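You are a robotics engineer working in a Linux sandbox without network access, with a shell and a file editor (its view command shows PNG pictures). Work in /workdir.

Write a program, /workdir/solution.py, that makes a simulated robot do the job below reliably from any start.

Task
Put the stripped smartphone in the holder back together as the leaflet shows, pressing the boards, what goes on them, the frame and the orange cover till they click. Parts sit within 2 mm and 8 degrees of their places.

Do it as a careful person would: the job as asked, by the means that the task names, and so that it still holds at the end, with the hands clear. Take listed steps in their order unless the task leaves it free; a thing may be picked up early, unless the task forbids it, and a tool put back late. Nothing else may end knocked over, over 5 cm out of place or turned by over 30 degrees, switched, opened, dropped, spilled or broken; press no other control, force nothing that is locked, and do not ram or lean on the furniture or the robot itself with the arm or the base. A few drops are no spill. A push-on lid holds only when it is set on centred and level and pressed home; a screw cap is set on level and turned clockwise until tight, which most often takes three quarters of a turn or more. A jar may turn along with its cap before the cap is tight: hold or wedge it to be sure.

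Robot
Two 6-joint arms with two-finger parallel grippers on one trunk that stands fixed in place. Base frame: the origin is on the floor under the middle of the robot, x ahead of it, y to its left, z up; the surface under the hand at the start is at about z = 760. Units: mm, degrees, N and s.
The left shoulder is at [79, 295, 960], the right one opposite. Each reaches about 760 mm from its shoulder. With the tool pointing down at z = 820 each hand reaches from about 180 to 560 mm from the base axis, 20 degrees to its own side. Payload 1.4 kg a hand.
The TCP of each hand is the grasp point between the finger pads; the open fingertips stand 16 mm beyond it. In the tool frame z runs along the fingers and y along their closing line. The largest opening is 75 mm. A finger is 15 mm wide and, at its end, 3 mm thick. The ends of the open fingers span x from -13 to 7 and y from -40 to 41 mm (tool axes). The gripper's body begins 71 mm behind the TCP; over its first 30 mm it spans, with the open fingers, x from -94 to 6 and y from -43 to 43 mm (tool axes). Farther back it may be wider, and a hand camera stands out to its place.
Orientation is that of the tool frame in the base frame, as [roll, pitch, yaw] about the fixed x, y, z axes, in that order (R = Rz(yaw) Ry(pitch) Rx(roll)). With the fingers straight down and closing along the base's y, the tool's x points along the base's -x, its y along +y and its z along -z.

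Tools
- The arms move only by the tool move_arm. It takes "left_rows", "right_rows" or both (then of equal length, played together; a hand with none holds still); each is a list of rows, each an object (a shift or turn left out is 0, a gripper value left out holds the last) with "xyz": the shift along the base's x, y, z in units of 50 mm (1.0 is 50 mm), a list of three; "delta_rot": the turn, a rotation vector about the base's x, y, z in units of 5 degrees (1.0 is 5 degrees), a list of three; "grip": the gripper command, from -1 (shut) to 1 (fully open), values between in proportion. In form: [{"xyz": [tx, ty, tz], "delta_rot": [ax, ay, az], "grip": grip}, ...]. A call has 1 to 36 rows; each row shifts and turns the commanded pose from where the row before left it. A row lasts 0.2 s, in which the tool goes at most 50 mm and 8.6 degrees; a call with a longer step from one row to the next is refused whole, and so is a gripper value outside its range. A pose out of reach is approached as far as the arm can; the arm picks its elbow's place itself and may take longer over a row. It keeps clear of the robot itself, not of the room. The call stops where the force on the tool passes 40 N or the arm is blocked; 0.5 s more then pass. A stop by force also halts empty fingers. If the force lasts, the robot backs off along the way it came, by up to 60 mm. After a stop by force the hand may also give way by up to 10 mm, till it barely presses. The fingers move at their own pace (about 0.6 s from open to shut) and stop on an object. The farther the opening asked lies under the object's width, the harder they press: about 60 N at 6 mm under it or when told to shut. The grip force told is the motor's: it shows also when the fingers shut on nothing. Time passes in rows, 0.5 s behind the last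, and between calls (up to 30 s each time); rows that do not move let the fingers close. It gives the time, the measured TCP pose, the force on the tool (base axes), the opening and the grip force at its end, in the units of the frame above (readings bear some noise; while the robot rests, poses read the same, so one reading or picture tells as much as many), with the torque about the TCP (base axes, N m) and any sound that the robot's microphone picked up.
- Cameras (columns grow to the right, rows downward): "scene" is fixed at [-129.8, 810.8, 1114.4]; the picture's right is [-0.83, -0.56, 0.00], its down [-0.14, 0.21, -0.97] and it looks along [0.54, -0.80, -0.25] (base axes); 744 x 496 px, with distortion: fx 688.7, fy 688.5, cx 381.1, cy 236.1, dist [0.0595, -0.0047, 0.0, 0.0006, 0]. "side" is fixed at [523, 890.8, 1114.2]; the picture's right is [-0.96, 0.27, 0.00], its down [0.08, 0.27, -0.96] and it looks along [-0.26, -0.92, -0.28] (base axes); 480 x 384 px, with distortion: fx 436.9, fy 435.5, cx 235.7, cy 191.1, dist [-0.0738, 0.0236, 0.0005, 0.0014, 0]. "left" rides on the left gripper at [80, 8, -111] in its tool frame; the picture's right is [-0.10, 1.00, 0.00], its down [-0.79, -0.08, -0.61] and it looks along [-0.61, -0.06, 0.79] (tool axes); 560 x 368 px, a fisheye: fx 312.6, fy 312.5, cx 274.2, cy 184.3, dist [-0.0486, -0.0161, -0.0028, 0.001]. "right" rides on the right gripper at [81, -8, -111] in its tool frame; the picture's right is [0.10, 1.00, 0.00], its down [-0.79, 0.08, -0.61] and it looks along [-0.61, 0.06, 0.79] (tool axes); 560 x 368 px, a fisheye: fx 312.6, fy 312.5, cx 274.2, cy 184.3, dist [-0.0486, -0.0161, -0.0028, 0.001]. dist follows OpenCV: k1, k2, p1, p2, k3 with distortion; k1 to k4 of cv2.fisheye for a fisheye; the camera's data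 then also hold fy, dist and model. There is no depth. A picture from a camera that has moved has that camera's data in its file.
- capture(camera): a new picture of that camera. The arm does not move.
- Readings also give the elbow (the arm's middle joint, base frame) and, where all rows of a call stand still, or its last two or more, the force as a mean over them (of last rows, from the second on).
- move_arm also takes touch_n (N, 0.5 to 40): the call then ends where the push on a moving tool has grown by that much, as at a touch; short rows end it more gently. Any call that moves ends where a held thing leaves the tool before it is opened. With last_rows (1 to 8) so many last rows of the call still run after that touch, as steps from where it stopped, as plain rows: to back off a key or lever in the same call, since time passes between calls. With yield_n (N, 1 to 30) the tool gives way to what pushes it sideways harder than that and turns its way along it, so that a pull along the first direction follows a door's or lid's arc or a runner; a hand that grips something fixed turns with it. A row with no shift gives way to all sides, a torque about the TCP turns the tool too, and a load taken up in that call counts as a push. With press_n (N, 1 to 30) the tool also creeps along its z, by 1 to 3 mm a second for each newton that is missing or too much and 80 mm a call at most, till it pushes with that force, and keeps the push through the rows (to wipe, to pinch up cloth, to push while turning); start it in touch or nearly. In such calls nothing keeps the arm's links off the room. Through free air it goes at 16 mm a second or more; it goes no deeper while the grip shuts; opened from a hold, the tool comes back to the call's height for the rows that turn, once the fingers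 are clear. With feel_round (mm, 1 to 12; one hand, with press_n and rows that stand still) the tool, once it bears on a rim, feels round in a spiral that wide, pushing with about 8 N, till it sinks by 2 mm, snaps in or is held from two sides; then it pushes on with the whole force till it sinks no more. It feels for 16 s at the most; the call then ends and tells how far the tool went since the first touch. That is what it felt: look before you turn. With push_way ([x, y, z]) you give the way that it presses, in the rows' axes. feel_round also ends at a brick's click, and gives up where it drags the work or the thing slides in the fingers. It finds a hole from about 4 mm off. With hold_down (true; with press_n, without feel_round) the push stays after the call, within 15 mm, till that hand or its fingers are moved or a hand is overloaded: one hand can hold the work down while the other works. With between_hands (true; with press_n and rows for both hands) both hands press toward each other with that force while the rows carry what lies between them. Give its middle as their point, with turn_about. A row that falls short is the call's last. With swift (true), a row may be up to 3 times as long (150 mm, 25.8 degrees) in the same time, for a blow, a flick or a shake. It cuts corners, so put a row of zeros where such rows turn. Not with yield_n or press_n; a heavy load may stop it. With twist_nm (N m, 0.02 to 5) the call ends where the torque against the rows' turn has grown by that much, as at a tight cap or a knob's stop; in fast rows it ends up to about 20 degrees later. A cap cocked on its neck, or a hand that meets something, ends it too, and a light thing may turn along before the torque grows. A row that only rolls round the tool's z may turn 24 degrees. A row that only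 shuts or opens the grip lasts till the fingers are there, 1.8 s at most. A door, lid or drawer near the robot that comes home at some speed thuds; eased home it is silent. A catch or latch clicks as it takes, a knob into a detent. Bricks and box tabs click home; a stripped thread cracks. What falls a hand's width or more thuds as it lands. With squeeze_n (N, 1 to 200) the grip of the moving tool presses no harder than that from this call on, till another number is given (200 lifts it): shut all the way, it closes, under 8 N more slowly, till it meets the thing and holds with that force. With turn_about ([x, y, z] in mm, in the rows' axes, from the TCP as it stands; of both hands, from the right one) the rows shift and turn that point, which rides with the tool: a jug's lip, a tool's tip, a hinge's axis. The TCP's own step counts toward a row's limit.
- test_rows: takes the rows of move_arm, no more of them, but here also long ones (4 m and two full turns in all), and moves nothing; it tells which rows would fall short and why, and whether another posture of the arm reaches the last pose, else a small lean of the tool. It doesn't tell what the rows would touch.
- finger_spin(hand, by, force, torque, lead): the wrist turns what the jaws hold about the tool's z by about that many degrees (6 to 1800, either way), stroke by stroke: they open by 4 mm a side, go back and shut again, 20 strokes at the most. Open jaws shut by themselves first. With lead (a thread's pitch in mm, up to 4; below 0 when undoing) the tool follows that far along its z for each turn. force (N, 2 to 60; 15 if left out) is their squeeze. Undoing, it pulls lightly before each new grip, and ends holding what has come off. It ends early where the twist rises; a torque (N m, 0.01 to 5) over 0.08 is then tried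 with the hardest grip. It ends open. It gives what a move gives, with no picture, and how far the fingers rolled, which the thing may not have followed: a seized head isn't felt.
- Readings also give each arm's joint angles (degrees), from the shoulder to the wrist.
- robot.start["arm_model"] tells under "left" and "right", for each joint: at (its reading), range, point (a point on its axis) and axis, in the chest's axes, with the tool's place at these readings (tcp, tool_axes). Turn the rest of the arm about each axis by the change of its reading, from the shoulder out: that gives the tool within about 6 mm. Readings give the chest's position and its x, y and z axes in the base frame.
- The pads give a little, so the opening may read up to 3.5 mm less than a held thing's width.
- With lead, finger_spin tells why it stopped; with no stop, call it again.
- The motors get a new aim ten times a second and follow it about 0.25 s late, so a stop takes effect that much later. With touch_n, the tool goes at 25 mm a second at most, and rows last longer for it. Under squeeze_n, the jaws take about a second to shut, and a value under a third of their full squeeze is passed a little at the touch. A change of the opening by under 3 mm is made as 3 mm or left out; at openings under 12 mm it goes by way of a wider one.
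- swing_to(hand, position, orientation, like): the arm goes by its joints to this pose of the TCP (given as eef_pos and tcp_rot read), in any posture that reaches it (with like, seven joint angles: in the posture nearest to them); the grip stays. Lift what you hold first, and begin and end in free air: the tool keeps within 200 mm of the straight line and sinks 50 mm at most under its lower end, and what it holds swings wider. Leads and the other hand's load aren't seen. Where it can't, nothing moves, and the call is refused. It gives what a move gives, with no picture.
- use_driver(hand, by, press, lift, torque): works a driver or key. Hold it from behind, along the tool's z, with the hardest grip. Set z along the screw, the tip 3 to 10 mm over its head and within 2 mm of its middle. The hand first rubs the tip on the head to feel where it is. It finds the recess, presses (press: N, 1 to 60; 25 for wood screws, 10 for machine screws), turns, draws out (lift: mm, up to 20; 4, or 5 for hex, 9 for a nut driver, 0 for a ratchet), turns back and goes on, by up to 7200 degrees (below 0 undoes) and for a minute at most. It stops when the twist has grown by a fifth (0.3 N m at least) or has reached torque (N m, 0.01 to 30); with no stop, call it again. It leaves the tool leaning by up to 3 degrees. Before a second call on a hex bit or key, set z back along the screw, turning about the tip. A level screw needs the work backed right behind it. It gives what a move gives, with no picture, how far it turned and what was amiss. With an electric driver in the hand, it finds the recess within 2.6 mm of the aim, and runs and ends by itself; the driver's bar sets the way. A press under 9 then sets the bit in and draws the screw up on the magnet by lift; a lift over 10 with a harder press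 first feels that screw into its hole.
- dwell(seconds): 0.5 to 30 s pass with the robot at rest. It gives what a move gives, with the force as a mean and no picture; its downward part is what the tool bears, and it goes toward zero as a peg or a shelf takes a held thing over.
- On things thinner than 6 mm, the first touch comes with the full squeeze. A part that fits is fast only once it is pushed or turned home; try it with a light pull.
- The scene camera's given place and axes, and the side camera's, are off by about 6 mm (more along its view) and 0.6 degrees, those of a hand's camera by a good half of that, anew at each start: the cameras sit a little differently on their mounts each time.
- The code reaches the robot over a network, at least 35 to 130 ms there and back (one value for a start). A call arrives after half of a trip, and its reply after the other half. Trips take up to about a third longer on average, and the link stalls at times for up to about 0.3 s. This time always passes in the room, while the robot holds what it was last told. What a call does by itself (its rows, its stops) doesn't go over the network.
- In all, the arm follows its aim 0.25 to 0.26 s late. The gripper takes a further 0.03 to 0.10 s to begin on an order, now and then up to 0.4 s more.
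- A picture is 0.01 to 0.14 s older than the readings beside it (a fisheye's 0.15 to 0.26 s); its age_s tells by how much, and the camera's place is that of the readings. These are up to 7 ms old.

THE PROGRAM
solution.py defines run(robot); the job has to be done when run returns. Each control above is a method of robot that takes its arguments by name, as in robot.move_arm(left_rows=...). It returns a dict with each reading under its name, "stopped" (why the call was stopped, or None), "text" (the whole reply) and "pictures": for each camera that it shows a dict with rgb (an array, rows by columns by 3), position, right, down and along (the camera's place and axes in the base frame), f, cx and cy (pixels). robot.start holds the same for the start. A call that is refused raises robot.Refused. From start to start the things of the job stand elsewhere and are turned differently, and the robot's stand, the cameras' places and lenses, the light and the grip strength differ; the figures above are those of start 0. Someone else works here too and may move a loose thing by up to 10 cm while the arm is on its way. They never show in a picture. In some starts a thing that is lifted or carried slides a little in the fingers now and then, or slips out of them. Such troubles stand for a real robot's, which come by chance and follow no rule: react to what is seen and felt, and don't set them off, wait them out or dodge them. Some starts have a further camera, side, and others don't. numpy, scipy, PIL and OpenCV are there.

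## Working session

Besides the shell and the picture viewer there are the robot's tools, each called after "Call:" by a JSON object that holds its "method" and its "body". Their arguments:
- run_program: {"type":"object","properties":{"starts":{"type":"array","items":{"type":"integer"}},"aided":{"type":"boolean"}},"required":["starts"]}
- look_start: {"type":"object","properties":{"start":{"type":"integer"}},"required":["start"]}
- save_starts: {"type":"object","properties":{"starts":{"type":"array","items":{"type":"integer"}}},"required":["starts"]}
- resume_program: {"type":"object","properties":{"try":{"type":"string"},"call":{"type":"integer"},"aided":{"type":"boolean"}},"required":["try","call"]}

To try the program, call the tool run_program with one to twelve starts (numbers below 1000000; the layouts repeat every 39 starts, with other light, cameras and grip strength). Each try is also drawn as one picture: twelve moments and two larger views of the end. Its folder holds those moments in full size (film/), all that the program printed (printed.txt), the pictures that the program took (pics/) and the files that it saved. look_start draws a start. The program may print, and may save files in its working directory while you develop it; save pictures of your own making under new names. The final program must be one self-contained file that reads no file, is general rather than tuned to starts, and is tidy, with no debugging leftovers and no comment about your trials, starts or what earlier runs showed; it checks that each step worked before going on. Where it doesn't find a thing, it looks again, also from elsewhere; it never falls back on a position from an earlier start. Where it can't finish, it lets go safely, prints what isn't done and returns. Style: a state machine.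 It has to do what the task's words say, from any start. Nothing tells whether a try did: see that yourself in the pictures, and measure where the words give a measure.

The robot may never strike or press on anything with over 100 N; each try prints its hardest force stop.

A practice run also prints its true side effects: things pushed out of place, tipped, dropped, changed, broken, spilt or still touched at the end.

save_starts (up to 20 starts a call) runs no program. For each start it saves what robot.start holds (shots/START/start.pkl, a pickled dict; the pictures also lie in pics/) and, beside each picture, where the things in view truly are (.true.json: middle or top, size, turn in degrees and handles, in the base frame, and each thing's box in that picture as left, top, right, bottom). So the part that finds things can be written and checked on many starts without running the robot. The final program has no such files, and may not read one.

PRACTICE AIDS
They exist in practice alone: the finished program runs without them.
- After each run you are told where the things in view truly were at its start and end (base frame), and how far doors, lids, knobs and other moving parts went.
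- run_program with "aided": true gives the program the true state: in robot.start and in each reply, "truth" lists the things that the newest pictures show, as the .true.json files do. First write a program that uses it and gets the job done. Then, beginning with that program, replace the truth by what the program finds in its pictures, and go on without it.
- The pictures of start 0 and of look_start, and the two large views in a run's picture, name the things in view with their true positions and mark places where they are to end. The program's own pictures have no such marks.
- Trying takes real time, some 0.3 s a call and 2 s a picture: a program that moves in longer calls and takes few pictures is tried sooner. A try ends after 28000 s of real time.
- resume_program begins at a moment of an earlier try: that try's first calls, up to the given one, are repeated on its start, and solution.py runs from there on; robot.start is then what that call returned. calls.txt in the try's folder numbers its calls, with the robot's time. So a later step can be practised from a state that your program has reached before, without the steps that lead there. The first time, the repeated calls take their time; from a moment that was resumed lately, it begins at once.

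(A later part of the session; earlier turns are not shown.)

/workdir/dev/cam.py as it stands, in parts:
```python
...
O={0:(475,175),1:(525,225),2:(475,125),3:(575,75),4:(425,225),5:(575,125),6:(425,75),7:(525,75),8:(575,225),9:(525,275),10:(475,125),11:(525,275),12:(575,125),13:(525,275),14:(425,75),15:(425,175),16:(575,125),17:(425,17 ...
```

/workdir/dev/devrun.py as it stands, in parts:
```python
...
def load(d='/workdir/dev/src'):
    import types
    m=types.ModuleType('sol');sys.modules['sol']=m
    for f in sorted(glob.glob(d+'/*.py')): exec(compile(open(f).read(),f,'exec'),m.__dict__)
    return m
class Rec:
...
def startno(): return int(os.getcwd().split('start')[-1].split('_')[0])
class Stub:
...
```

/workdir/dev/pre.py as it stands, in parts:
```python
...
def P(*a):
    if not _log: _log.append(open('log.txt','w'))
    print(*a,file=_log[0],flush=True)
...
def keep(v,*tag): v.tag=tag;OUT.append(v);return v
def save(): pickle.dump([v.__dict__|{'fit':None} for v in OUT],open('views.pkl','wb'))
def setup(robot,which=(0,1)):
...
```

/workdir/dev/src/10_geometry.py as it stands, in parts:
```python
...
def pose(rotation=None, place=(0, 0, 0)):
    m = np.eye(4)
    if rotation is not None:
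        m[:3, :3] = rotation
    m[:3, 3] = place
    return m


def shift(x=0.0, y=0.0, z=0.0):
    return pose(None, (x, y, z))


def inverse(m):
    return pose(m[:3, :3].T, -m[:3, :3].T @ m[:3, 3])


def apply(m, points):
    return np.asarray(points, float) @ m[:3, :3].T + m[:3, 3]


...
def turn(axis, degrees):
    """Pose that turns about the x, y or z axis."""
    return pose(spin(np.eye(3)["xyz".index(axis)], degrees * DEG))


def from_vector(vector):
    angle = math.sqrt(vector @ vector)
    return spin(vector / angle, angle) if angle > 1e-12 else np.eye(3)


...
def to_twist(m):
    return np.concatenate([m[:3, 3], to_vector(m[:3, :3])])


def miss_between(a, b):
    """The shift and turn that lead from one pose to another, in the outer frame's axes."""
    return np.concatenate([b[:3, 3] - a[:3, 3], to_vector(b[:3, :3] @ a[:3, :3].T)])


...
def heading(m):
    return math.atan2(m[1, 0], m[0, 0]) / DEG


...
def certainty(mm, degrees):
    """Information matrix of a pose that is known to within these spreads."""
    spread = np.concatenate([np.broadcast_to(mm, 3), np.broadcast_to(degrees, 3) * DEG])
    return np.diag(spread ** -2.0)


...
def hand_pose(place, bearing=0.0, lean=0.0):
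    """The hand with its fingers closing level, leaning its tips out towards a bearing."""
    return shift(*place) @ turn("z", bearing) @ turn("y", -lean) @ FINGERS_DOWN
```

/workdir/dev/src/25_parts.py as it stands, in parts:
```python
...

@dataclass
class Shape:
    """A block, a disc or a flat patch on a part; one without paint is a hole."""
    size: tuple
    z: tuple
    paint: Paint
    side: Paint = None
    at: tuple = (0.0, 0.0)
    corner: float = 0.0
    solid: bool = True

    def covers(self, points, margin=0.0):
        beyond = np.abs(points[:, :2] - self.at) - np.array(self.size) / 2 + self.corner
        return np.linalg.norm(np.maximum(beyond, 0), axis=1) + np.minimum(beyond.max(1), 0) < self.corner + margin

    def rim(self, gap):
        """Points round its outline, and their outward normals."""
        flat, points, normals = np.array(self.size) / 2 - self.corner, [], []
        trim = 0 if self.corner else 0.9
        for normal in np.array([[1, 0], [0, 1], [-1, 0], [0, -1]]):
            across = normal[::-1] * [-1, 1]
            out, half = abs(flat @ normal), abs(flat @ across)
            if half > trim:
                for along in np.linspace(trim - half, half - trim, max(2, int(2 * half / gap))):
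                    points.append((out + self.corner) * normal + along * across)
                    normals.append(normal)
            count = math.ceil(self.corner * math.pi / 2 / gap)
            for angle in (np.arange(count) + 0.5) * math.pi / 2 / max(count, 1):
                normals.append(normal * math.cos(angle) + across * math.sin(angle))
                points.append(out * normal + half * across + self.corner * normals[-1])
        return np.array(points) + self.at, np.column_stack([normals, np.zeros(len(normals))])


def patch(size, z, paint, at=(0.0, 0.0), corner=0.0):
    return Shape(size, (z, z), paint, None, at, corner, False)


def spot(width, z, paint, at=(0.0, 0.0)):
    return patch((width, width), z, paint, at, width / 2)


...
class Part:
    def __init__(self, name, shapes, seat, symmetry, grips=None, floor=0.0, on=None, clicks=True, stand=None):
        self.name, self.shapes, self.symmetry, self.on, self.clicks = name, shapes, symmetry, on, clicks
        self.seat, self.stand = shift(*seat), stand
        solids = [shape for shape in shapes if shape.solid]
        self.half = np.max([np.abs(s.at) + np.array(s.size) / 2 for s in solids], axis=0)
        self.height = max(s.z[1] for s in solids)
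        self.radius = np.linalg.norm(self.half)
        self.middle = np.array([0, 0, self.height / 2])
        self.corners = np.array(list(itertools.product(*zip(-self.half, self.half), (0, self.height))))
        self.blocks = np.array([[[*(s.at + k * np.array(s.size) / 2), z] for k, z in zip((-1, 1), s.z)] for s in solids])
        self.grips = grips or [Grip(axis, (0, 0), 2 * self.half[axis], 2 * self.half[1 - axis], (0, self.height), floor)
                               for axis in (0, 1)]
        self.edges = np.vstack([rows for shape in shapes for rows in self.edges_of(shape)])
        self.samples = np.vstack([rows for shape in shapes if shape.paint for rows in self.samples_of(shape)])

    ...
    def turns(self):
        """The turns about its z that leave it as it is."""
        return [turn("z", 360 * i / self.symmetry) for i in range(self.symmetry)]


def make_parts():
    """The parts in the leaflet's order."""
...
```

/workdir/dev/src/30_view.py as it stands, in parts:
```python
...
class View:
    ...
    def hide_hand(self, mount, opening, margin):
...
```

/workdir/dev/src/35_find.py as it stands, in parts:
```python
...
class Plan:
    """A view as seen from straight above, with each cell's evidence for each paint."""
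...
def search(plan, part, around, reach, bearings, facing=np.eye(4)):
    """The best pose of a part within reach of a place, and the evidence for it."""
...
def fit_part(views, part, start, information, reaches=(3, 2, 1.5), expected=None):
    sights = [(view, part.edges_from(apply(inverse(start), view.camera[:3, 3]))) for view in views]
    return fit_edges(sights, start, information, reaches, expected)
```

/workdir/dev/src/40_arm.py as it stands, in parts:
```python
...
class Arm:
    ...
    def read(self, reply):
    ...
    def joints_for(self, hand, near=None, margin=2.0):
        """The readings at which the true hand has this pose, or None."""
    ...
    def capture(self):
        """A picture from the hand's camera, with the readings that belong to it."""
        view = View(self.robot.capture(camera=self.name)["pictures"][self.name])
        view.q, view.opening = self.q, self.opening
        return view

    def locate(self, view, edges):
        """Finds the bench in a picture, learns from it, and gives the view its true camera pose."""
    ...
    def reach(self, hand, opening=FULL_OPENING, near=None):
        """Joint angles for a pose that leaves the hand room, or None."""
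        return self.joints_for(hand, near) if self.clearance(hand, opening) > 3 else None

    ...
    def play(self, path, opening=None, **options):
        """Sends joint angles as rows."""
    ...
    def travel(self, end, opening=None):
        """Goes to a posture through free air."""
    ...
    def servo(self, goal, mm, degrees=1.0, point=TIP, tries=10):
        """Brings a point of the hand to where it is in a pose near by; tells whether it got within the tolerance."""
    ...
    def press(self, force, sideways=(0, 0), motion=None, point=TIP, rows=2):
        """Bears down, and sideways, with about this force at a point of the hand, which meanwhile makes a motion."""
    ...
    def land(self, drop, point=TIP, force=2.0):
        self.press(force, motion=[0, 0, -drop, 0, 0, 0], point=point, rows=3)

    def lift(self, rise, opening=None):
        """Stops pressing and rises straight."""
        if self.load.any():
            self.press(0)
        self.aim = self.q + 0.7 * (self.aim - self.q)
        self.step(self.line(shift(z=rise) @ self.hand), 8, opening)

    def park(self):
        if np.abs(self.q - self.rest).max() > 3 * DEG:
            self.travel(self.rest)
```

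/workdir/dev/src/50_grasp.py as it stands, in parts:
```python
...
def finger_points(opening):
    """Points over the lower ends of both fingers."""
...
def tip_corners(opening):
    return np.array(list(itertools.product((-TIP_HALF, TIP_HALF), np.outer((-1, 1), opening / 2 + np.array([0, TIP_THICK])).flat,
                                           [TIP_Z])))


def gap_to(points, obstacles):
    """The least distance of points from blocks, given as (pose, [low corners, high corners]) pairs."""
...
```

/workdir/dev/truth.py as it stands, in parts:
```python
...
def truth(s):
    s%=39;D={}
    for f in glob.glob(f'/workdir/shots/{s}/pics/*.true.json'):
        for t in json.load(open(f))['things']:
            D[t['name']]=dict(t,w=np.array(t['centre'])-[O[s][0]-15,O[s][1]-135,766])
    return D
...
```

```bash
cd /workdir; python3 - <<'E'
s=open('dev/src/50_grasp.py').read()
s=s[:s.index('@dataclass\nclass Grasp')]+'''@dataclass
class Grasp:
    grip: Grip
    hand: np.ndarray        # in the part's frame
    lean: float
    cost: float


def make_grasps(part, grip, attitude, lean, floors):
    """Ways to lay the pads on a grip's faces: the fullest one, and some to either side of it.

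    The floors are pairs of an upward direction in the part's frame and the height over the part's
    lowest point that the fingertips have to keep in it.
    """
    along = np.eye(3)[1 - grip.axis]
    half = np.array([grip.length / 2, np.ptp(grip.z) / 2])
    middle = np.array([*grip.middle, np.mean(grip.z)])
    basis = np.array([along, UP])
    slides = np.unique(np.round(np.r_[np.arange(-9, 9.1, 1.0), np.linspace(-0.7, 0.7, 5) * half[0]]))
    places = np.array(list(itertools.product(slides, np.arange(-7.5, 7.6, 0.25))))
    origins = middle + places @ basis - TIP_Z * attitude[:3, 2]
    corners = apply(attitude, tip_corners(grip.width))
    kept = np.all([origins @ up + (corners @ up).min() >= (part.corners @ up).min() + height for up, height in floors], 0)
    origins, places = origins[kept], places[kept]
    counts = np.array([math.ceil(2 * half[0]), 7])
    face = (np.indices(counts).reshape(2, -1).T + 0.5) / counts * 2 * half - half
    x, _, z = np.moveaxis((middle + face @ basis - origins[:, None]) @ attitude[:3, :3], 2, 0)
    inside = np.clip(np.minimum.reduce([TIP_Z - z, TIP_HALF - x, 0.75 * (x + TIP_HALF) + 0.66 * (TIP_Z - z)]) / 0.8 + 0.5, 0, 1)
    areas = inside.mean(1) * 4 * half.prod()
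    off = np.abs(inside @ face[:, 0]) / (inside.sum(1) + 1e-6)
    merits = np.sqrt(np.minimum(areas, 45)) - 3 * off / max(half[0], 6) + 0.02 * origins[:, 2]
    merits[areas < 3] = -math.inf
    grasps = []
    while len(grasps) < 5 and np.isfinite(merits).any():
        best = merits.argmax()
        grasps.append(Grasp(grip, shift(*origins[best]) @ attitude, lean, grip.cost - merits[best]))
        merits[np.abs(places[:, 0] - places[best, 0]) < max(1.9, 0.3 * half[0])] = -math.inf
    return [grasp for grasp in grasps if grasp.cost < grasps[0].cost + 2.5]


LEANS = (-30, -15, 0, 10, 20, 30, 38)


def upright_grasps(part):
    """The grasps with which a part can be set on its seat."""
    return [grasp for grip in part.grips for bearing in ((90, -90), (0, 180))[grip.axis] for lean in LEANS
            for grasp in make_grasps(part, grip, hand_pose((0, 0, 0), bearing, lean), lean, [(UP, grip.floor)])]
'''
open('dev/src/50_grasp.py','w').write(s)
E
cat > dev/src/60_plan.py <<'E'


# ---------------------------------------------------------------- what lies where

def block(x0, x1, y0, y1, z0, z1):
    return np.array([[x0, y0, z0], [x1, y1, z1]], float)


GROUND = np.array([block(*MAT, -20, 0), block(-225, 600, -900, 900, -40, TABLE_Z)])
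HOLDER_BLOCKS = np.array([block(-HOLDER[0], HOLDER[0], -HOLDER[1], HOLDER[1], 0, HOLDER[2]),
                          block(-10, 10, -112, -HOLDER[1], 0, 19), block(-29.5, 29.5, -70, 70, 0, FLOOR_Z),
                          *[block(*jaw, 0, JAW_Z) for jaw in JAWS]])
STAND_Z = 7.0


class Bench:
    """What is known of the parts' places."""

    def __init__(self):
        self.parts = make_parts()
        self.poses = {}
        self.seated = []
        self.holder = np.eye(4)

    def seat(self, part):
        return (self.seat(part.on) if part.on else self.holder) @ part.seat

    def obstacles(self, without, near):
        """The things about a place that the fingers may meet."""
        things = [(np.eye(4), GROUND), (self.holder, HOLDER_BLOCKS)]
        for part in self.parts:
            if part.stand and part is not without:
                things.append((shift(*part.stand), np.array([block(*np.outer(part.half + 1, (-1, 1)).flat, 0, STAND_Z)])))
            placed = self.poses.get(part)
            if part is not without and placed is not None and np.linalg.norm(placed[:2, 3] - near[:2]) < part.radius + 80:
                things.append((placed, part.blocks))
        return things


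# ---------------------------------------------------------------- planning

CORNERS = np.array([(1, 1), (1, -1), (-1, 1), (-1, -1)], float)
HOVER = 22.0


def entry(part, way):
    """A part's pose over its seat, tipped so that one corner dips in short of its own corner of the seat."""
    short = np.minimum(2.2, 0.46 * part.half)
    tilt = np.clip(1.0 / (2 * part.half - short), 0.6 * DEG, 8 * DEG)
    corner = way * part.half
    return shift(*(corner - way * short)) @ pose(from_vector(np.array([-way[1] * tilt[1], way[0] * tilt[0], 0]))) @ shift(*-corner)


def strain(q):
    """How badly a posture suits fine work."""
    return math.inf if q is None or q[2] < 16 * DEG else (max(0, 60 - q[2] / DEG) / 16) ** 2


@dataclass
class Hold:
    """An arm's way to hold a part."""
    arm: Arm
    grasp: Grasp
    cost: float
    ways: list = None       # the corners by which it can then go into its seat, best first
    turned: np.ndarray = None       # the pose of the part as it is to be picked
    opening: float = 0.0


def seat_holds(bench, arms, part):
    """The holds with which a part can be put into its seat, best first."""
    goal, holds = bench.seat(part), []
    things = bench.obstacles(part, goal[:3, 3])[2:]
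    for grasp, arm in itertools.product(upright_grasps(part), arms):
        width = grasp.grip.width
        q = arm.reach(goal @ grasp.hand, width + 4)
        if strain(q) == math.inf or arm.reach(shift(z=12) @ goal @ grasp.hand, width + 4, q) is None:
            continue
        room = gap_to(apply(goal @ grasp.hand, finger_points(width + 3)), things)
        ways = []
        for way in CORNERS:
            tipped = shift(z=0.8) @ goal @ entry(part, way)
            cost = strain(arm.reach(shift(z=4) @ tipped @ grasp.hand, width, q))
            if cost < math.inf:
                gap = min(gap_to(apply(tipped @ grasp.hand, finger_points(width)), things),
                          gap_to(apply(tipped, part.skirt), things) + 0.7)
                ways.append((cost + 2 * max(0, 1.5 - gap), len(ways), way))
        ways = sorted(ways)[:2] + [w for w in sorted(ways)[2:] if w[0] < min(ways)[0] + 2]
        if ways and room > -1:
            cost = grasp.cost + abs(grasp.lean) / 25 + strain(q) / 2 + np.mean([w[0] for w in ways[:2]]) + 2 * max(0, 1 - room)
            holds.append(Hold(arm, grasp, cost + 2 * (len(ways) < 2), [w[2] for w in ways]))
    return sorted(holds, key=lambda hold: hold.cost)


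def pick_cost(hold, placed, things):
    """What it costs to take a part as it lies with a hold, and how wide to open for it."""
    hand, width = placed @ hold.grasp.hand, hold.grasp.grip.width
    q = hold.arm.reach(hand, width + 10)
    if strain(q) == math.inf or hold.arm.reach(shift(z=HOVER) @ hand, width + 10, q) is None:
        return math.inf, 0
    best = math.inf, 0
    for spare in (10, 7, 4):
        opening = min(width + spare, FULL_OPENING)
        gap = gap_to(apply(hand, finger_points(opening)), things)
        best = min(best, (math.inf if gap < 0.3 else strain(q) + (10 - spare) / 4 + 1.5 * max(0, 1.4 - gap), opening))
        if gap > 1.4:
            break
    return best


def best_pick(bench, holds, part, placed):
    """The best of these holds for taking a part as it lies, or None."""
    things, best = bench.obstacles(part, placed[:3, 3]), None
    for hold in holds:
        if best and hold.cost > best.cost:
            break
        for symmetry in part.turns():
            cost, opening = pick_cost(hold, placed @ symmetry, things)
            if hold.cost + cost < (best.cost if best else math.inf):
                best = Hold(hold.arm, hold.grasp, hold.cost + cost, hold.ways, placed @ symmetry, opening)
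    return best
E
python3 - <<'E'
s=open('/workdir/dev/src/25_parts.py').read()
s=s.replace('''        self.blocks = np.array(''','''        self.skirt = np.array([[*point, min(self.height, 3)] for point in Shape(2 * self.half, (0, 0), None).rim(1.5)[0]])
        self.blocks = np.array(''')
open('/workdir/dev/src/25_parts.py','w').write(s)
E
cat > dev/t_plan.py <<'E'
from pre import *
from cam import O
def true_pose(part,TR):
    t=[t for n,t in TR.items() if n.endswith(part.name)][0]
    z=7 if part.stand else t['foot_top_z'][0]-766
    return shift(*t['w'][:2],z)@turn('z',t['yaw']+90),t['tilt']
if __name__=='__main__':
  for s in map(int,sys.argv[1:]):
    st=pickle.load(open(f'/workdir/shots/{s}/start.pkl','rb'))
    arms=[Arm(devrun.Stub(st),n) for n in('left','right')]
    for a in arms:a.base=inverse(shift(O[s][0]-15,O[s][1]-135,766))
    b=Bench();TR=truth(s);print('start',s,O[s])
    for p in b.parts: b.poses[p]=true_pose(p,TR)[0]
    for p in b.parts:
        t=time.time();H=seat_holds(b,arms,p);h=best_pick(b,H,p,b.poses[p])
        d=lambda h:h and (h.arm.name,h.grasp.grip.axis,round(heading(h.grasp.hand@FINGERS_DOWN)),h.grasp.lean,round(h.cost,1),len(h.ways),h.opening)
        print(f'{p.name:18}',len(H),d(H[0] if H else None),'|',d(h),'tilt',true_pose(p,TR)[1],round(time.time()-t,1))
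        b.poses[p]=b.seat(p)
E
cd dev; python3 t_plan.py 32 0 1 3 30
```

```text
start 32 (425, 75)
headphone module   100 ('right', 0, 90, 0, np.float64(-6.3), 3, 0.0) | None tilt 0 1.8
selfie camera      96 ('right', 0, 90, 0, np.float64(-4.9), 3, 0.0) | ('right', 0, 90, 0, np.float64(-4.9), 3, np.float64(19.1)) tilt 0 1.9
earpiece           76 ('left', 1, 0, 0, np.float64(-5.5), 3, 0.0) | ('right', 1, 0, 0, np.float64(-5.5), 3, np.float64(16.95)) tilt 0 1.5
vibration motor    103 ('right', 0, 90, 0, np.float64(-5.1), 4, 0.0) | ('right', 0, 90, 0, np.float64(-5.1), 4, np.float64(19.85)) tilt 0 2.0
charging board     96 ('right', 1, 0, 0, np.float64(-4.7), 4, 0.0) | ('right', 1, 0, 0, np.float64(-4.7), 4, 17) tilt 0 1.7
logic board        134 ('right', 0, 90, 0, np.float64(-6.9), 4, 0.0) | ('left', 0, -90, 0, np.float64(-5.1), 3, 60) tilt 0 3.1
sim reader         65 ('right', 1, 0, 0, np.float64(-3.2), 4, 0.0) | ('right', 1, 0, 0, np.float64(-3.2), 4, np.float64(25.1)) tilt 0 2.1
shield can         55 ('right', 1, 0, 0, np.float64(-3.7), 4, 0.0) | ('right', 1, 0, 0, np.float64(-3.7), 4, np.float64(24.05)) tilt 0 1.9
wide camera        99 ('right', 0, 90, 0, np.float64(-3.1), 3, 0.0) | ('left', 0, -90, 38, np.float64(0.8), 4, np.float64(20.0)) tilt 0 2.7
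main camera        91 ('left', 0, -90, 0, np.float64(-5.4), 3, 0.0) | ('left', 0, -90, 0, np.float64(-5.4), 3, np.float64(21.9)) tilt 0 2.8
loudspeaker        102 ('right', 1, 0, 0, np.float64(-5.2), 4, 0.0) | ('right', 1, 0, 0, np.float64(-5.2), 4, np.float64(28.0)) tilt 0 2.3
battery            80 ('right', 0, 90, 0, np.float64(-6.6), 4, 0.0) | ('right', 0, 90, 0, np.float64(-6.6), 4, np.float64(58.0)) tilt 0 2.4
link strip         74 ('right', 0, 90, 0, np.float64(-1.5), 4, 0.0) | None tilt 5 3.4
connector clip     97 ('right', 0, 90, 0, np.float64(-4.9), 4, 0.0) | ('right', 0, 90, 0, np.float64(-4.9), 4, np.float64(39.8)) tilt 0 2.7
mid frame          98 ('right', 0, 90, 0, np.float64(-6.8), 4, 0.0) | ('left', 0, -90, 10, np.float64(-5.6), 4, np.float64(65.6)) tilt 0 3.8
rear cover         96 ('right', 0, 90, 0, np.float64(-3.4), 4, 0.0) | ('right', 0, -90, -15, np.float64(-2.8), 4, np.float64(69.05)) tilt 0 3.7
start 0 (475, 175)
headphone module   94 ('left', 0, 90, 0, np.float64(-6.5), 4, 0.0) | ('left', 0, -90, 20, np.float64(-2.9), 4, np.float64(17.9)) tilt 0 1.9
selfie camera      91 ('left', 0, 90, 0, np.float64(-4.9), 3, 0.0) | ('left', 0, -90, 30, np.float64(-1.4), 4, np.float64(19.1)) tilt 0 2.6
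earpiece           74 ('left', 1, 0, 0, np.float64(-5.6), 3, 0.0) | ('left', 0, 90, 0, np.float64(-4.2), 4, np.float64(23.95)) tilt 0 1.4
vibration motor    80 ('right', 0, 90, 10, np.float64(-3.0), 2, 0.0) | ('right', 0, 90, 10, np.float64(-2.9), 2, np.float64(19.85)) tilt 0 1.5
charging board     75 ('right', 1, 0, 10, np.float64(-3.7), 4, 0.0) | ('right', 1, 0, 10, np.float64(-3.7), 4, 17) tilt 0 1.3
logic board        107 ('left', 0, 90, 0, np.float64(-6.9), 4, 0.0) | ('left', 0, 90, 0, np.float64(-6.9), 4, 60) tilt 0 2.5
sim reader         59 ('left', 1, 0, 10, np.float64(-2.2), 4, 0.0) | ('left', 1, 0, 10, np.float64(-2.2), 4, np.float64(25.1)) tilt 0 2.1
shield can         46 ('left', 1, 0, 0, np.float64(-3.7), 3, 0.0) | ('left', 1, 0, 0, np.float64(-3.7), 3, np.float64(24.05)) tilt 0 1.5
wide camera        83 ('left', 0, -90, 0, np.float64(-3.4), 3, 0.0) | ('left', 0, -90, 0, np.float64(-3.4), 3, np.float64(20.0)) tilt 0 1.9
main camera        85 ('left', 0, -90, 0, np.float64(-5.6), 4, 0.0) | ('left', 0, -90, 0, np.float64(-4.7), 4, np.float64(21.9)) tilt 37 2.3
loudspeaker        90 ('right', 1, 0, 10, np.float64(-4.3), 4, 0.0) | ('left', 0, -90, 20, np.float64(-3.2), 4, np.float64(21.9)) tilt 0 2.0
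battery            70 ('left', 0, -90, 10, np.float64(-4.8), 4, 0.0) | ('right', 0, 90, 20, np.float64(-3.2), 4, np.float64(58.0)) tilt 0 1.9
link strip         56 ('left', 0, -90, 10, np.float64(-0.3), 2, 0.0) | ('left', 0, -90, 10, np.float64(-0.3), 2, 17) tilt 0 2.4
connector clip     83 ('left', 0, -90, 0, np.float64(-4.8), 3, 0.0) | ('left', 0, -90, 0, np.float64(-4.8), 3, np.float64(39.8)) tilt 0 2.1
mid frame          84 ('left', 0, -90, 10, np.float64(-6.4), 4, 0.0) | ('left', 0, -90, 10, np.float64(-6.4), 4, np.float64(65.6)) tilt 0 3.2
rear cover         82 ('left', 0, -90, 10, np.float64(-3.0), 4, 0.0) | ('right', 0, 90, 20, np.float64(-2.2), 4, np.float64(69.05)) tilt 0 3.4
start 1 (525, 225)
headphone module   69 ('left', 0, 90, 0, np.float64(-6.5), 3, 0.0) | ('left', 0, -90, 0, np.float64(-5.6), 2, np.float64(17.9)) tilt 0 1.4
selfie camera      77 ('left', 0, 90, 0, np.float64(-4.9), 4, 0.0) | ('left', 0, 90, -15, np.float64(-2.3), 4, np.float64(19.1)) tilt 0 1.6
earpiece           67 ('left', 0, 90, 0, np.float64(-4.2), 4, 0.0) | ('left', 1, 0, 38, np.float64(-0.9), 4, np.float64(16.95)) tilt 0 1.4
vibration motor    59 ('left', 0, 90, -15, np.float64(-3.3), 3, 0.0) | ('left', 0, 90, -15, np.float64(-3.3), 3, np.float64(19.85)) tilt 0 1.2
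charging board     49 ('left', 0, 90, -15, np.float64(-2.8), 4, 0.0) | ('right', 1, 0, 30, np.float64(-2.1), 4, 17) tilt 0 1.0
logic board        84 ('left', 0, 90, 0, np.float64(-6.9), 4, 0.0) | ('left', 0, 90, 0, np.float64(-6.9), 4, 60) tilt 0 1.7
sim reader         32 ('left', 1, 0, 10, np.float64(-1.2), 3, 0.0) | ('left', 1, 0, 10, np.float64(-1.2), 3, np.float64(25.1)) tilt 0 1.4
shield can         35 ('left', 1, 0, 10, np.float64(-2.3), 4, 0.0) | ('left', 1, 0, 10, np.float64(-2.3), 4, np.float64(24.05)) tilt 0 1.4
wide camera        68 ('left', 0, 90, -15, np.float64(-3.3), 4, 0.0) | ('left', 0, 90, -15, np.float64(-3.3), 4, np.float64(20.0)) tilt 0 1.7
main camera        65 ('left', 0, -90, 0, np.float64(-5.5), 2, 0.0) | ('left', 0, -90, 0, np.float64(-5.5), 2, np.float64(21.9)) tilt 0 1.9
loudspeaker        71 ('left', 0, 90, -15, np.float64(-3.8), 4, 0.0) | ('right', 1, 0, 30, np.float64(-2.2), 4, np.float64(28.0)) tilt 0 1.8
battery            54 ('left', 0, 90, 0, np.float64(-6.6), 4, 0.0) | ('left', 0, 90, 0, np.float64(-6.6), 4, np.float64(58.0)) tilt 0 1.6
link strip         48 ('left', 0, 90, 0, np.float64(-0.8), 2, 0.0) | ('left', 0, -90, 30, np.float64(0.9), 4, 17) tilt 0 2.4
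connector clip     67 ('left', 0, 90, 0, np.float64(-4.9), 4, 0.0) | ('left', 0, 90, 0, np.float64(-4.9), 4, np.float64(39.8)) tilt 0 1.8
mid frame          69 ('left', 0, 90, 0, np.float64(-6.8), 4, 0.0) | ('left', 0, 90, 0, np.float64(-6.8), 4, np.float64(65.6)) tilt 0 3.0
rear cover         67 ('left', 0, 90, 0, np.float64(-3.4), 4, 0.0) | ('right', 0, 90, 30, np.float64(2.4), 4, np.float64(69.05)) tilt 0 3.2
start 3 (575, 75)
headphone module   16 ('right', 1, 0, 38, np.float64(-1.8), 3, 0.0) | ('right', 1, 0, 38, np.float64(-1.8), 3, np.float64(22.9)) tilt 0 0.8
selfie camera      45 ('right', 0, -90, -30, np.float64(-2.5), 2, 0.0) | ('right', 0, -90, -30, np.float64(-2.5), 2, np.float64(19.1)) tilt 0 1.2
earpiece           21 ('left', 1, 0, 38, np.float64(-0.9), 4, 0.0) | ('left', 1, 0, 38, np.float64(-0.9), 4, np.float64(16.95)) tilt 0 0.8
vibration motor    29 ('right', 0, -90, -30, np.float64(-2.0), 2, 0.0) | ('right', 1, 0, 30, np.float64(-1.4), 4, np.float64(19.85)) tilt 0 1.0
charging board     36 ('right', 1, 0, 20, np.float64(-2.7), 4, 0.0) | ('right', 1, 0, 20, np.float64(-2.2), 4, 17) tilt 0 0.9
logic board        36 ('right', 0, -90, -30, np.float64(-2.8), 4, 0.0) | ('left', 0, 90, -30, np.float64(1.5), 3, 60) tilt 0 1.3
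sim reader         18 ('right', 1, 0, 30, np.float64(0.2), 3, 0.0) | ('right', 1, 0, 30, np.float64(0.2), 3, np.float64(25.1)) tilt 0 0.8
shield can         26 ('right', 1, 0, 30, np.float64(-0.3), 4, 0.0) | ('right', 1, 0, 30, np.float64(-0.3), 4, np.float64(24.05)) tilt 0 1.0
wide camera        19 ('right', 1, 0, 38, np.float64(-0.8), 3, 0.0) | ('right', 1, 0, 38, np.float64(-0.8), 3, np.float64(20.0)) tilt 0 1.0
main camera        44 ('right', 0, -90, -15, np.float64(-4.0), 2, 0.0) | ('right', 0, -90, -15, np.float64(-4.0), 2, np.float64(21.9)) tilt 0 1.4
loudspeaker        49 ('right', 0, -90, 0, np.float64(-4.0), 2, 0.0) | ('right', 0, -90, -15, np.float64(-2.0), 3, np.float64(21.9)) tilt 21 1.5
battery            23 ('right', 0, -90, -30, np.float64(-3.4), 4, 0.0) | ('right', 0, 90, 38, np.float64(-0.8), 4, np.float64(58.0)) tilt 0 1.1
link strip         29 ('right', 0, -90, -15, np.float64(0.3), 2, 0.0) | ('right', 0, 90, 38, np.float64(1.6), 2, 17) tilt 0 1.5
connector clip     27 ('right', 0, -90, -30, np.float64(-2.4), 3, 0.0) | ('right', 0, -90, -30, np.float64(-2.4), 3, np.float64(39.8)) tilt 0 1.1
mid frame          33 ('right', 1, 0, 30, np.float64(-5.6), 4, 0.0) | ('left', 1, 0, 38, np.float64(-2.2), 4, 75.0) tilt 0 2.2
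rear cover         31 ('right', 0, -90, -30, np.float64(-1.8), 4, 0.0) | None tilt 0 2.2
start 30 (625, 225)
headphone module   10 ('left', 1, 0, 30, np.float64(-1.9), 2, 0.0) | ('left', 1, 0, 30, np.float64(-1.9), 2, np.float64(22.9)) tilt 0 0.8
selfie camera      14 ('left', 1, 0, 30, np.float64(-1.4), 3, 0.0) | ('left', 1, 0, 30, np.float64(-1.3), 3, np.float64(19.1)) tilt 0 0.9
earpiece           6 ('left', 1, 0, 30, np.float64(-1.4), 3, 0.0) | ('left', 1, 0, 30, np.float64(-1.4), 3, np.float64(16.95)) tilt 0 0.6
vibration motor    5 ('left', 1, 0, 38, np.float64(0.1), 2, 0.0) | ('left', 1, 0, 38, np.float64(0.1), 2, np.float64(19.85)) tilt 0 0.8
charging board     4 ('left', 1, 0, 38, np.float64(-0.7), 3, 0.0) | None tilt 0 0.7
logic board        14 ('left', 1, 0, 30, np.float64(1.1), 4, 0.0) | ('left', 1, 0, 30, np.float64(1.1), 4, 22) tilt 0 1.2
sim reader         10 ('left', 1, 0, 38, np.float64(0.4), 4, 0.0) | ('left', 1, 0, 38, np.float64(0.4), 4, np.float64(25.1)) tilt 0 0.7
shield can         8 ('left', 1, 0, 30, np.float64(-0.3), 4, 0.0) | ('left', 1, 0, 30, np.float64(-0.3), 4, np.float64(24.05)) tilt 0 0.7
wide camera        10 ('left', 1, 0, 38, np.float64(-0.8), 4, 0.0) | None tilt 0 0.9
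main camera        13 ('left', 1, 0, 30, np.float64(-1.2), 4, 0.0) | ('left', 1, 0, 30, np.float64(-1.2), 4, np.float64(21.9)) tilt 0 0.9
loudspeaker        9 ('left', 1, 0, 38, np.float64(-1.5), 3, 0.0) | ('left', 1, 0, 38, np.float64(-1.5), 3, np.float64(28.0)) tilt 0 0.9
battery            5 ('left', 1, 0, 38, np.float64(-1.7), 4, 0.0) | None tilt 0 0.8
link strip         0 None | None tilt 5 0.9
connector clip     8 ('left', 1, 0, 30, np.float64(-0.4), 2, 0.0) | ('left', 1, 0, 30, np.float64(-0.4), 2, np.float64(19.1)) tilt 0 0.8
mid frame          8 ('left', 1, 0, 38, np.float64(-5.0), 4, 0.0) | ('left', 1, 0, 30, np.float64(-0.8), 4, 75.0) tilt 0 1.7
rear cover         7 ('left', 1, 0, 38, np.float64(-0.7), 4, 0.0) | None tilt 0 1.4
```

```bash
cd /workdir; python3 - <<'E'
s=open('/workdir/dev/src/25_parts.py').read()
s=s.replace("                               for axis in (0, 1)]\n","                               for axis in (0, 1) if 2 * self.half[axis] < FULL_OPENING - 10]\n")
open('/workdir/dev/src/25_parts.py','w').write(s)
E
cat > solution.py <<'E'
import sys; sys.path.insert(0,'/workdir/dev')
from pre import *
from t_plan import true_pose
def tw(m): return to_twist(m)*[1,1,1,57.3,57.3,57.3]
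LISTS={32:['selfie','earpiece','charging','loudsp'],4:['logic','sim','wide','shield'],28:['headph','vibra','battery','mid fr'],10:['vibra','logic','main','shield'],1:['headph','charging','loudsp','battery'],8:['selfie','earpiece','charging','logic']}
def run(robot):
    robot=devrun.Rec(robot); s=devrun.startno(); TR=truth(s)
    arms=setup(robot);b=Bench()
    for p in b.parts: b.poses[p]=true_pose(p,TR)[0]
    def see(a,part,p,info,frozen=False,reach=6):
        v=a.capture()
        if frozen: v.hand=a.hand;v.camera=v.hand@a.mount;v.hide_hand(a.mount,v.opening,2)
        else: a.locate(v,BENCH_EDGES)
        keep(v,a.name,part.name)
        plan=Plan(v,p[:3,3],part.radius+30,.5 if part.radius<20 else 1)
        sc,q=search(plan,part,p[:3,3],reach,heading(p)+np.array([-8,0,8]))
        f=fit_part([v],part,q,info);v.part=f.pose
        return f,sc
    for part in b.parts:
      if not any(part.name.startswith(n) for n in LISTS[s]): continue
      if part.on and part.on not in b.seated: continue
      try:
        name=part.name;h=best_pick(b,seat_holds(b,arms,part),part,b.poses[part])
        if not h or true_pose(part,TR)[1]: P(name,'no plan');continue
        a,g,p,op=h.arm,h.grasp,h.turned,h.opening;w=g.grip.width;goal=b.seat(part);z0=p[2,3]
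        for o in arms:
            if o is not a: o.park()
        P(name,a.name,'bearing',round(heading(g.hand@FINGERS_DOWN)),'lean',g.lean,'t',robot.t,'ways',h.ways)
        a.travel(a.joints_for(shift(z=HOVER)@p@g.hand),op)
        info=certainty([2,2,3 if part.stand else .1],[.2,.2,8])
        f,sc=see(a,part,p,info);p=f.pose
        a.servo(shift(z=7)@p@g.hand,(1.5,1.5,2.5))
        f,sc=see(a,part,p,info,False,3);p=shift(*f.pose[:3,3])@turn('z',heading(f.pose));P('  seen z',p[2,3])
        if not part.stand:
            a.servo(shift(z=4)@p@g.hand,(1.5,1.5,3.5))
            low=lambda: apply(a.hand,tip_corners(op))[:,2].min()-z0
            a.land(low());z1=low();a.press(6);z=low();P('  touch',round(z1,2),round(z,2),a.force,a.q/DEG)
            p=shift(z=z+.2)@p;a.lift(g.grip.floor)
            f,sc=see(a,part,p,info,True,3);p=shift(*f.pose[:3,3])@turn('z',heading(f.pose))
        ok=a.servo(p@g.hand,(1.2,1.2,.5),1.5);P('  at grasp',ok,a.count,tw(inverse(p@g.hand)@a.hand))
        before=inverse(a.hand)@p
        a.play([a.aim]*7,0,squeeze_n=30);P('  shut',a.opening,tw(inverse(p@g.hand)@a.hand));a.lift(HOVER)
        v=a.capture();v.camera=a.mount;v.hide_hand(a.mount,v.opening,1)
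        ex=inverse(g.hand);ex[[0,2],3]=before[[0,2],3]
        f=fit_part([v],part,ex,certainty([.7,.7,.2],[1.5,1.5,2]));held=f.pose;P('  held',round(f.share,2),tw(inverse(ex)@held),'vs plan',tw(g.hand@held))
        pt=held[:3,3];target=goal@inverse(held);del b.poses[part]
        def rel():
            v=a.locate(a.capture(),BENCH_EDGES);keep(v,a.name,part.name);v.part=v.hand@held
            return tw(inverse(goal)@v.hand@held)
        tip=lambda:(inverse(goal)@a.hand@held)[:3,3]
        a.travel(a.joints_for(shift(z=12)@goal@g.hand));rel();snap=False;P('  q',a.q/DEG,'t',robot.t)
        n=3
        for k in range(n):
            way=h.ways[k%len(h.ways)];c=np.r_[way*part.half,0];tilted=goal@entry(part,way)
            pc=apply(held,c);at=lambda:apply(inverse(goal)@a.hand,pc)-c
            a.servo(shift(z=5)@tilted@inverse(held),(1.5,1.5,2),point=pc);rel()
            a.servo(shift(z=4)@tilted@inverse(held),(.7,.7,1.2),.7,point=pc);hv=at()
            a.land(hv[2],pc);P('  way',way,a.count,'hover',hv,'landed',at(),a.force)
            side=np.zeros(2)
            for ax in ((0,1),(1,0))[k%2]:
                L=[]
                for F in (1,2,3,4):
                    side[ax]=way[ax]*F;a.press(1.5,side,point=pc);L.append(at())
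                    if at()[ax]*way[ax]>2.5: break
                P('     drag',ax,*L,a.force);side[ax]=way[ax]*1
            P('     seen',rel(),at())
            a.press(4,way*1.5,np.r_[0,0,0,miss_between(a.hand@held,goal)[3:]],pc,5);P('     level',at(),rel(),a.force,a.reply.get('heard'))
            if a.reply.get('heard'): snap=True;break
            a.press(6,point=pt);P('     6N',tip(),a.reply.get('heard'))
            if a.reply.get('heard'): snap=True;break
            if k<n-1: a.lift(6)
        if part.clicks and not snap:
            for F in (9,13,17,22,28):
                a.press(F,point=pt);hd=a.reply.get('heard');P('  press',F,a.force,hd,tip())
                if hd: break
        a.press(2,point=pt);a.play([a.aim]*4,w+3);a.lift(15);a.play([a.aim]*3,min(75,w+40))
        f,sc=see(a,part,goal,certainty([1,1,1],[3,3,3]),reach=1.5);P('  final',round(sc,2),round(f.share,2),tw(inverse(goal)@f.pose),'t',robot.t)
        b.poses[part]=goal;b.seated.append(part)
      except Trouble as e: P('trouble',e);break
      save()
    for a in arms: a.park()
E
```

```text
(no output)
```

Call:
{"method": "run_program", "body": {"starts": [32,4,28,10,1,8]}}

```text
start 32: the program ran to its end; ended at 462 s after 348 calls; force stops 0; side effects: none; picture: runs/020_start32/film.png
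truly, at the start (base frame, mm): earpiece middle [338.0, -252.0, 769.0], turned -101.0 degrees; selfie camera middle [452.0, -255.0, 769.0], turned 55.0 degrees; headphone module middle [205.0, -109.0, 763.0], turned -156.0 degrees; vibration motor middle [356.0, -220.0, 769.0], turned 75.0 degrees; slim battery middle [291.0, -315.0, 769.0], turned 171.0 degrees; logic board middle [425.0, 75.0, 776.0], turned -90.0 degrees; charging board middle [440.0, -195.0, 776.0], turned -90.0 degrees; main camera middle [350.0, 208.0, 769.0], turned -33.0 degrees; wide camera middle [486.0, 210.0, 769.0], turned 26.0 degrees; shield can middle [260.0, 75.0, 775.0], turned -90.0 degrees; sim reader middle [260.0, -45.0, 775.0], turned -90.0 degrees; loudspeaker middle [322.0, 19.0, 769.0], turned 98.0 degrees; link strip middle [218.0, -163.0, 766.0], turned -126.0 degrees; connector clip middle [313.0, -135.0, 775.0], turned -90.0 degrees; mid frame middle [261.0, 214.0, 771.0], turned 59.0 degrees; rear cover middle [410.0, -363.0, 771.0], turned 34.0 degrees
truly, at the end (base frame, mm): earpiece middle [409.0, 14.0, 788.0], turned -90.0 degrees; selfie camera middle [393.0, -1.0, 788.0], turned -180.0 degrees; headphone module middle [205.0, -109.0, 763.0], turned -156.0 degrees; vibration motor middle [356.0, -220.0, 769.0], turned 75.0 degrees; slim battery middle [291.0, -315.0, 769.0], turned 171.0 degrees; logic board middle [425.0, 75.0, 776.0], turned -90.0 degrees; charging board middle [405.0, -114.0, 788.0], turned -89.0 degrees; main camera middle [350.0, 208.0, 769.0], turned -33.0 degrees; wide camera middle [486.0, 210.0, 769.0], turned 26.0 degrees; shield can middle [260.0, 75.0, 775.0], turned -90.0 degrees; sim reader middle [260.0, -45.0, 775.0],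 turned -90.0 degrees; loudspeaker middle [391.0, -110.0, 791.0], turned 90.0 degrees; link strip middle [218.0, -163.0, 766.0], turned -126.0 degrees; connector clip middle [313.0, -135.0, 775.0], turned -90.0 degrees; mid frame middle [261.0, 214.0, 771.0], turned 59.0 degrees; rear cover middle [410.0, -363.0, 771.0], turned 34.0 degrees

start 4: the program ran to its end; ended at 377 s after 289 calls; force stops 1, the hardest at 40 N; side effects: none; picture: runs/020_start4/film.png
truly, at the start (base frame, mm): earpiece middle [239.0, -95.0, 769.0], turned 141.0 degrees; selfie camera middle [259.0, 274.0, 769.0], turned -8.0 degrees; headphone module middle [242.0, 89.0, 769.0], turned 87.0 degrees; vibration motor middle [347.0, -72.0, 769.0], turned 177.0 degrees; slim battery middle [242.0, -5.0, 769.0], turned 69.0 degrees; logic board middle [425.0, 225.0, 776.0], turned -90.0 degrees; charging board middle [440.0, -45.0, 776.0], turned -90.0 degrees; main camera middle [298.0, -102.0, 769.0], turned 30.0 degrees; wide camera middle [329.0, 406.0, 769.0], turned 25.0 degrees; shield can middle [260.0, 225.0, 775.0], turned -90.0 degrees; sim reader middle [260.0, 105.0, 775.0], turned -90.0 degrees; loudspeaker middle [332.0, 226.0, 769.0], turned -19.0 degrees; link strip middle [389.0, -254.0, 763.0], turned -16.0 degrees; connector clip middle [313.0, 15.0, 775.0], turned -90.0 degrees; mid frame middle [282.0, 339.0, 771.0], turned 14.0 degrees; rear cover middle [424.0, -132.0, 771.0], turned 8.0 degrees
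truly, at the end (base frame, mm): earpiece middle [239.0, -95.0, 769.0], turned 141.0 degrees; selfie camera middle [259.0, 274.0, 769.0], turned -8.0 degrees; headphone module middle [242.0, 89.0, 769.0], turned 87.0 degrees; vibration motor middle [347.0, -72.0, 769.0], turned 177.0 degrees; slim battery middle [242.0, -5.0, 769.0], turned 69.0 degrees; logic board middle [314.0, 382.0, 777.0], turned 40.0 degrees; charging board middle [440.0, -45.0, 776.0], turned -90.0 degrees; main camera middle [298.0, -102.0, 769.0], turned 30.0 degrees; shield can middle [329.0, 379.0, 777.0], turned 44.0 degrees; sim reader middle [312.0, 397.0, 780.0], turned 40.0 degrees; loudspeaker middle [332.0, 226.0, 769.0], turned -19.0 degrees; link strip middle [389.0, -254.0, 763.0], turned -16.0 degrees; connector clip middle [313.0, 15.0, 775.0], turned -90.0 degrees; mid frame middle [256.0, 308.0, 771.0], turned -2.0 degrees; rear cover middle [424.0, -132.0, 771.0], turned 8.0 degrees; phone chassis middle [337.0, 402.0, 773.0], turned 40.0 degrees

start 28: the program ran to its end; ended at 455 s after 358 calls; force stops 0; side effects: none; picture: runs/020_start28/film.png
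truly, at the start (base frame, mm): earpiece middle [463.0, 388.0, 769.0], turned 111.0 degrees; selfie camera middle [287.0, -125.0, 769.0], turned 155.0 degrees; headphone module middle [223.0, 280.0, 769.0], turned -97.0 degrees; vibration motor middle [274.0, 286.0, 769.0], turned -44.0 degrees; slim battery middle [245.0, 15.0, 769.0], turned 140.0 degrees; logic board middle [425.0, 225.0, 776.0], turned -90.0 degrees; charging board middle [440.0, -45.0, 776.0], turned -90.0 degrees; main camera middle [335.0, 230.0, 769.0], turned -177.0 degrees; wide camera middle [238.0, 342.0, 769.0], turned -141.0 degrees; shield can middle [260.0, 225.0, 775.0], turned -90.0 degrees; sim reader middle [260.0, 105.0, 775.0], turned -90.0 degrees; loudspeaker middle [381.0, -100.0, 769.0], turned 119.0 degrees; link strip middle [341.0, 13.0, 769.0], turned 94.0 degrees; connector clip middle [313.0, 15.0, 775.0], turned -90.0 degrees; mid frame middle [354.0, 408.0, 771.0], turned -60.0 degrees; rear cover middle [458.0, -207.0, 771.0], turned -119.0 degrees
truly, at the end (base frame, mm): earpiece middle [463.0, 388.0, 769.0], turned 111.0 degrees; selfie camera middle [287.0, -125.0, 769.0], turned 155.0 degrees; headphone module middle [427.0, 148.0, 788.0], turned -90.0 degrees; vibration motor middle [326.0, 277.0, 769.0], turned -38.0 degrees; slim battery middle [410.0, 75.0, 788.0], turned -90.0 degrees; logic board middle [425.0, 225.0, 776.0], turned -90.0 degrees; charging board middle [440.0, -45.0, 776.0], turned -90.0 degrees; main camera middle [335.0, 230.0, 769.0], turned -177.0 degrees; wide camera middle [238.0, 342.0, 769.0], turned -141.0 degrees; shield can middle [260.0, 225.0, 775.0], turned -90.0 degrees; sim reader middle [260.0, 105.0, 775.0],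 turned -90.0 degrees; loudspeaker middle [381.0, -100.0, 769.0], turned 119.0 degrees; link strip middle [341.0, 13.0, 769.0], turned 94.0 degrees; connector clip middle [313.0, 15.0, 775.0], turned -90.0 degrees; mid frame middle [410.0, 90.0, 790.0], turned -90.0 degrees; rear cover middle [458.0, -207.0, 771.0], turned -119.0 degrees

start 10: the program ran to its end; ended at 471 s after 344 calls; force stops 0; side effects: none; picture: runs/020_start10/film.png
truly, at the start (base frame, mm): earpiece middle [468.0, 273.0, 769.0], turned -139.0 degrees; selfie camera middle [352.0, 0.0, 769.0], turned 159.0 degrees; headphone module middle [402.0, 139.0, 769.0], turned -16.0 degrees; vibration motor middle [309.0, 100.0, 769.0], turned 55.0 degrees; slim battery middle [285.0, -214.0, 769.0], turned -70.0 degrees; logic board middle [475.0, 125.0, 776.0], turned -90.0 degrees; charging board middle [490.0, -145.0, 776.0], turned -90.0 degrees; main camera middle [276.0, 123.0, 769.0], turned 68.0 degrees; wide camera middle [461.0, 168.0, 769.0], turned 142.0 degrees; shield can middle [310.0, 125.0, 775.0], turned -90.0 degrees; sim reader middle [310.0, 5.0, 775.0], turned -90.0 degrees; loudspeaker middle [518.0, 118.0, 769.0], turned -83.0 degrees; link strip middle [380.0, -283.0, 769.0], turned -86.0 degrees; connector clip middle [363.0, -85.0, 775.0], turned -90.0 degrees; mid frame middle [352.0, 263.0, 771.0], turned 158.0 degrees; rear cover middle [450.0, -255.0, 771.0], turned -90.0 degrees
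truly, at the end (base frame, mm): earpiece middle [468.0, 273.0, 769.0], turned -139.0 degrees; selfie camera middle [352.0, 0.0, 769.0], turned 159.0 degrees; headphone module middle [402.0, 139.0, 769.0], turned -16.0 degrees; vibration motor middle [463.0, -63.0, 788.0], turned 160.0 degrees; slim battery middle [285.0, -214.0, 769.0], turned -70.0 degrees; logic board middle [460.0, 21.0, 788.0], turned -91.0 degrees; charging board middle [490.0, -145.0, 776.0], turned -90.0 degrees; main camera middle [445.0, 33.0, 792.0], turned -91.0 degrees; wide camera middle [461.0, 168.0, 769.0], turned 142.0 degrees; shield can middle [445.0, 9.0, 790.0], turned -77.0 degrees; sim reader middle [310.0, 5.0, 775.0], turned -90.0 degrees; loudspeaker middle [518.0, 118.0, 769.0], turned -83.0 degrees; link strip middle [380.0, -283.0, 769.0], turned -86.0 degrees; connector clip middle [363.0, -85.0, 775.0], turned -90.0 degrees; mid frame middle [352.0, 263.0, 771.0], turned 158.0 degrees; rear cover middle [450.0, -255.0, 771.0], turned -90.0 degrees

start 1: the program crashed; ended at 31 s after 20 calls; force stops 0; side effects: none; picture: runs/020_start1/film.png
truly, at the start (base frame, mm): earpiece middle [578.0, 23.0, 769.0], turned 29.0 degrees; selfie camera middle [580.0, 136.0, 769.0], turned -137.0 degrees; headphone module middle [416.0, -3.0, 769.0], turned -114.0 degrees; vibration motor middle [326.0, 218.0, 769.0], turned -169.0 degrees; slim battery middle [347.0, -63.0, 769.0], turned -174.0 degrees; logic board middle [525.0, 225.0, 776.0], turned -90.0 degrees; charging board middle [540.0, -45.0, 776.0], turned -90.0 degrees; main camera middle [365.0, 255.0, 769.0], turned 62.0 degrees; wide camera middle [432.0, 260.0, 769.0], turned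 174.0 degrees; shield can middle [360.0, 225.0, 775.0], turned -90.0 degrees; sim reader middle [360.0, 105.0, 775.0], turned -90.0 degrees; loudspeaker middle [569.0, -141.0, 769.0], turned 120.0 degrees; link strip middle [407.0, -88.0, 769.0], turned 84.0 degrees; connector clip middle [413.0, 15.0, 775.0], turned -90.0 degrees; mid frame middle [516.0, 355.0, 771.0], turned -56.0 degrees; rear cover middle [481.0, -211.0, 771.0], turned 93.0 degrees
truly, at the end (base frame, mm): earpiece middle [578.0, 23.0, 769.0], turned 29.0 degrees; selfie camera middle [580.0, 136.0, 769.0], turned -137.0 degrees; headphone module middle [416.0, -3.0, 769.0], turned -114.0 degrees; vibration motor middle [326.0, 218.0, 769.0], turned -169.0 degrees; slim battery middle [347.0, -63.0, 769.0], turned -174.0 degrees; logic board middle [525.0, 225.0, 776.0], turned -90.0 degrees; charging board middle [540.0, -45.0, 776.0], turned -90.0 degrees; main camera middle [365.0, 255.0, 769.0], turned 62.0 degrees; wide camera middle [432.0, 260.0, 769.0], turned 174.0 degrees; shield can middle [360.0, 225.0, 775.0], turned -90.0 degrees; sim reader middle [360.0, 105.0, 775.0], turned -90.0 degrees; loudspeaker middle [569.0, -141.0, 769.0], turned 120.0 degrees; link strip middle [407.0, -88.0, 769.0], turned 84.0 degrees; connector clip middle [413.0, 15.0, 775.0], turned -90.0 degrees; mid frame middle [516.0, 355.0, 771.0], turned -56.0 degrees; rear cover middle [481.0, -211.0, 771.0], turned 93.0 degrees
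Traceback (most recent call last):
  File "solution.py", line 8, in run
    arms=setup(robot);b=Bench()
  File "/workdir/dev/pre.py", line 25, in setup
    a.travel(q,(70,20,45)[k%3]);k+=1;V.append(a.capture())
    ~~~~~~~~^^^^^^^^^^^^^^^^^^^
  File "/workdir/dev/src/40_arm.py", line 273, in travel
    raise Trouble(f"the {self.name} arm can't get to its goal")
sol.Trouble: the right arm can't get to its goal

start 8: the program ran to its end; ended at 354 s after 251 calls; force stops 0; side effects: ph charge is still touched; picture: runs/020_start8/film.png
truly, at the start (base frame, mm): earpiece middle [406.0, 50.0, 769.0], turned -177.0 degrees; selfie camera middle [418.0, -153.0, 769.0], turned 40.0 degrees; headphone module middle [448.0, -155.0, 769.0], turned -63.0 degrees; vibration motor middle [433.0, 287.0, 769.0], turned -117.0 degrees; slim battery middle [380.0, -82.0, 769.0], turned 138.0 degrees; logic board middle [575.0, 225.0, 776.0], turned -90.0 degrees; charging board middle [590.0, -45.0, 776.0], turned -90.0 degrees; main camera middle [478.0, 315.0, 769.0], turned -17.0 degrees; wide camera middle [406.0, 302.0, 769.0], turned 130.0 degrees; shield can middle [410.0, 225.0, 775.0], turned -90.0 degrees; sim reader middle [410.0, 105.0, 775.0], turned -90.0 degrees; loudspeaker middle [463.0, 98.0, 769.0], turned 119.0 degrees; link strip middle [367.0, 45.0, 766.0], turned 103.0 degrees; connector clip middle [463.0, 15.0, 775.0], turned -90.0 degrees; mid frame middle [587.0, 392.0, 771.0], turned -90.0 degrees; rear cover middle [555.0, -215.0, 771.0], turned 86.0 degrees
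truly, at the end (base frame, mm): earpiece middle [559.0, 151.0, 788.0], turned -89.0 degrees; selfie camera middle [542.0, 150.0, 788.0], turned 0.0 degrees; headphone module middle [448.0, -155.0, 769.0], turned -63.0 degrees; vibration motor middle [433.0, 287.0, 769.0], turned -117.0 degrees; slim battery middle [380.0, -82.0, 769.0], turned 138.0 degrees; logic board middle [575.0, 225.0, 776.0], turned -90.0 degrees; charging board middle [253.0, -329.0, 983.0], turned -104.0 degrees; main camera middle [478.0, 315.0, 769.0], turned -17.0 degrees; wide camera middle [406.0, 302.0, 769.0], turned 130.0 degrees; shield can middle [410.0, 225.0, 775.0], turned -90.0 degrees; sim reader middle [410.0, 105.0, 775.0], turned -90.0 degrees; loudspeaker middle [463.0, 98.0, 769.0], turned 119.0 degrees; link strip middle [367.0, 45.0, 766.0], turned 103.0 degrees; connector clip middle [463.0, 15.0, 775.0], turned -90.0 degrees; mid frame middle [587.0, 392.0, 771.0], turned -90.0 degrees; rear cover middle [555.0, -215.0, 771.0], turned 86.0 degrees
```

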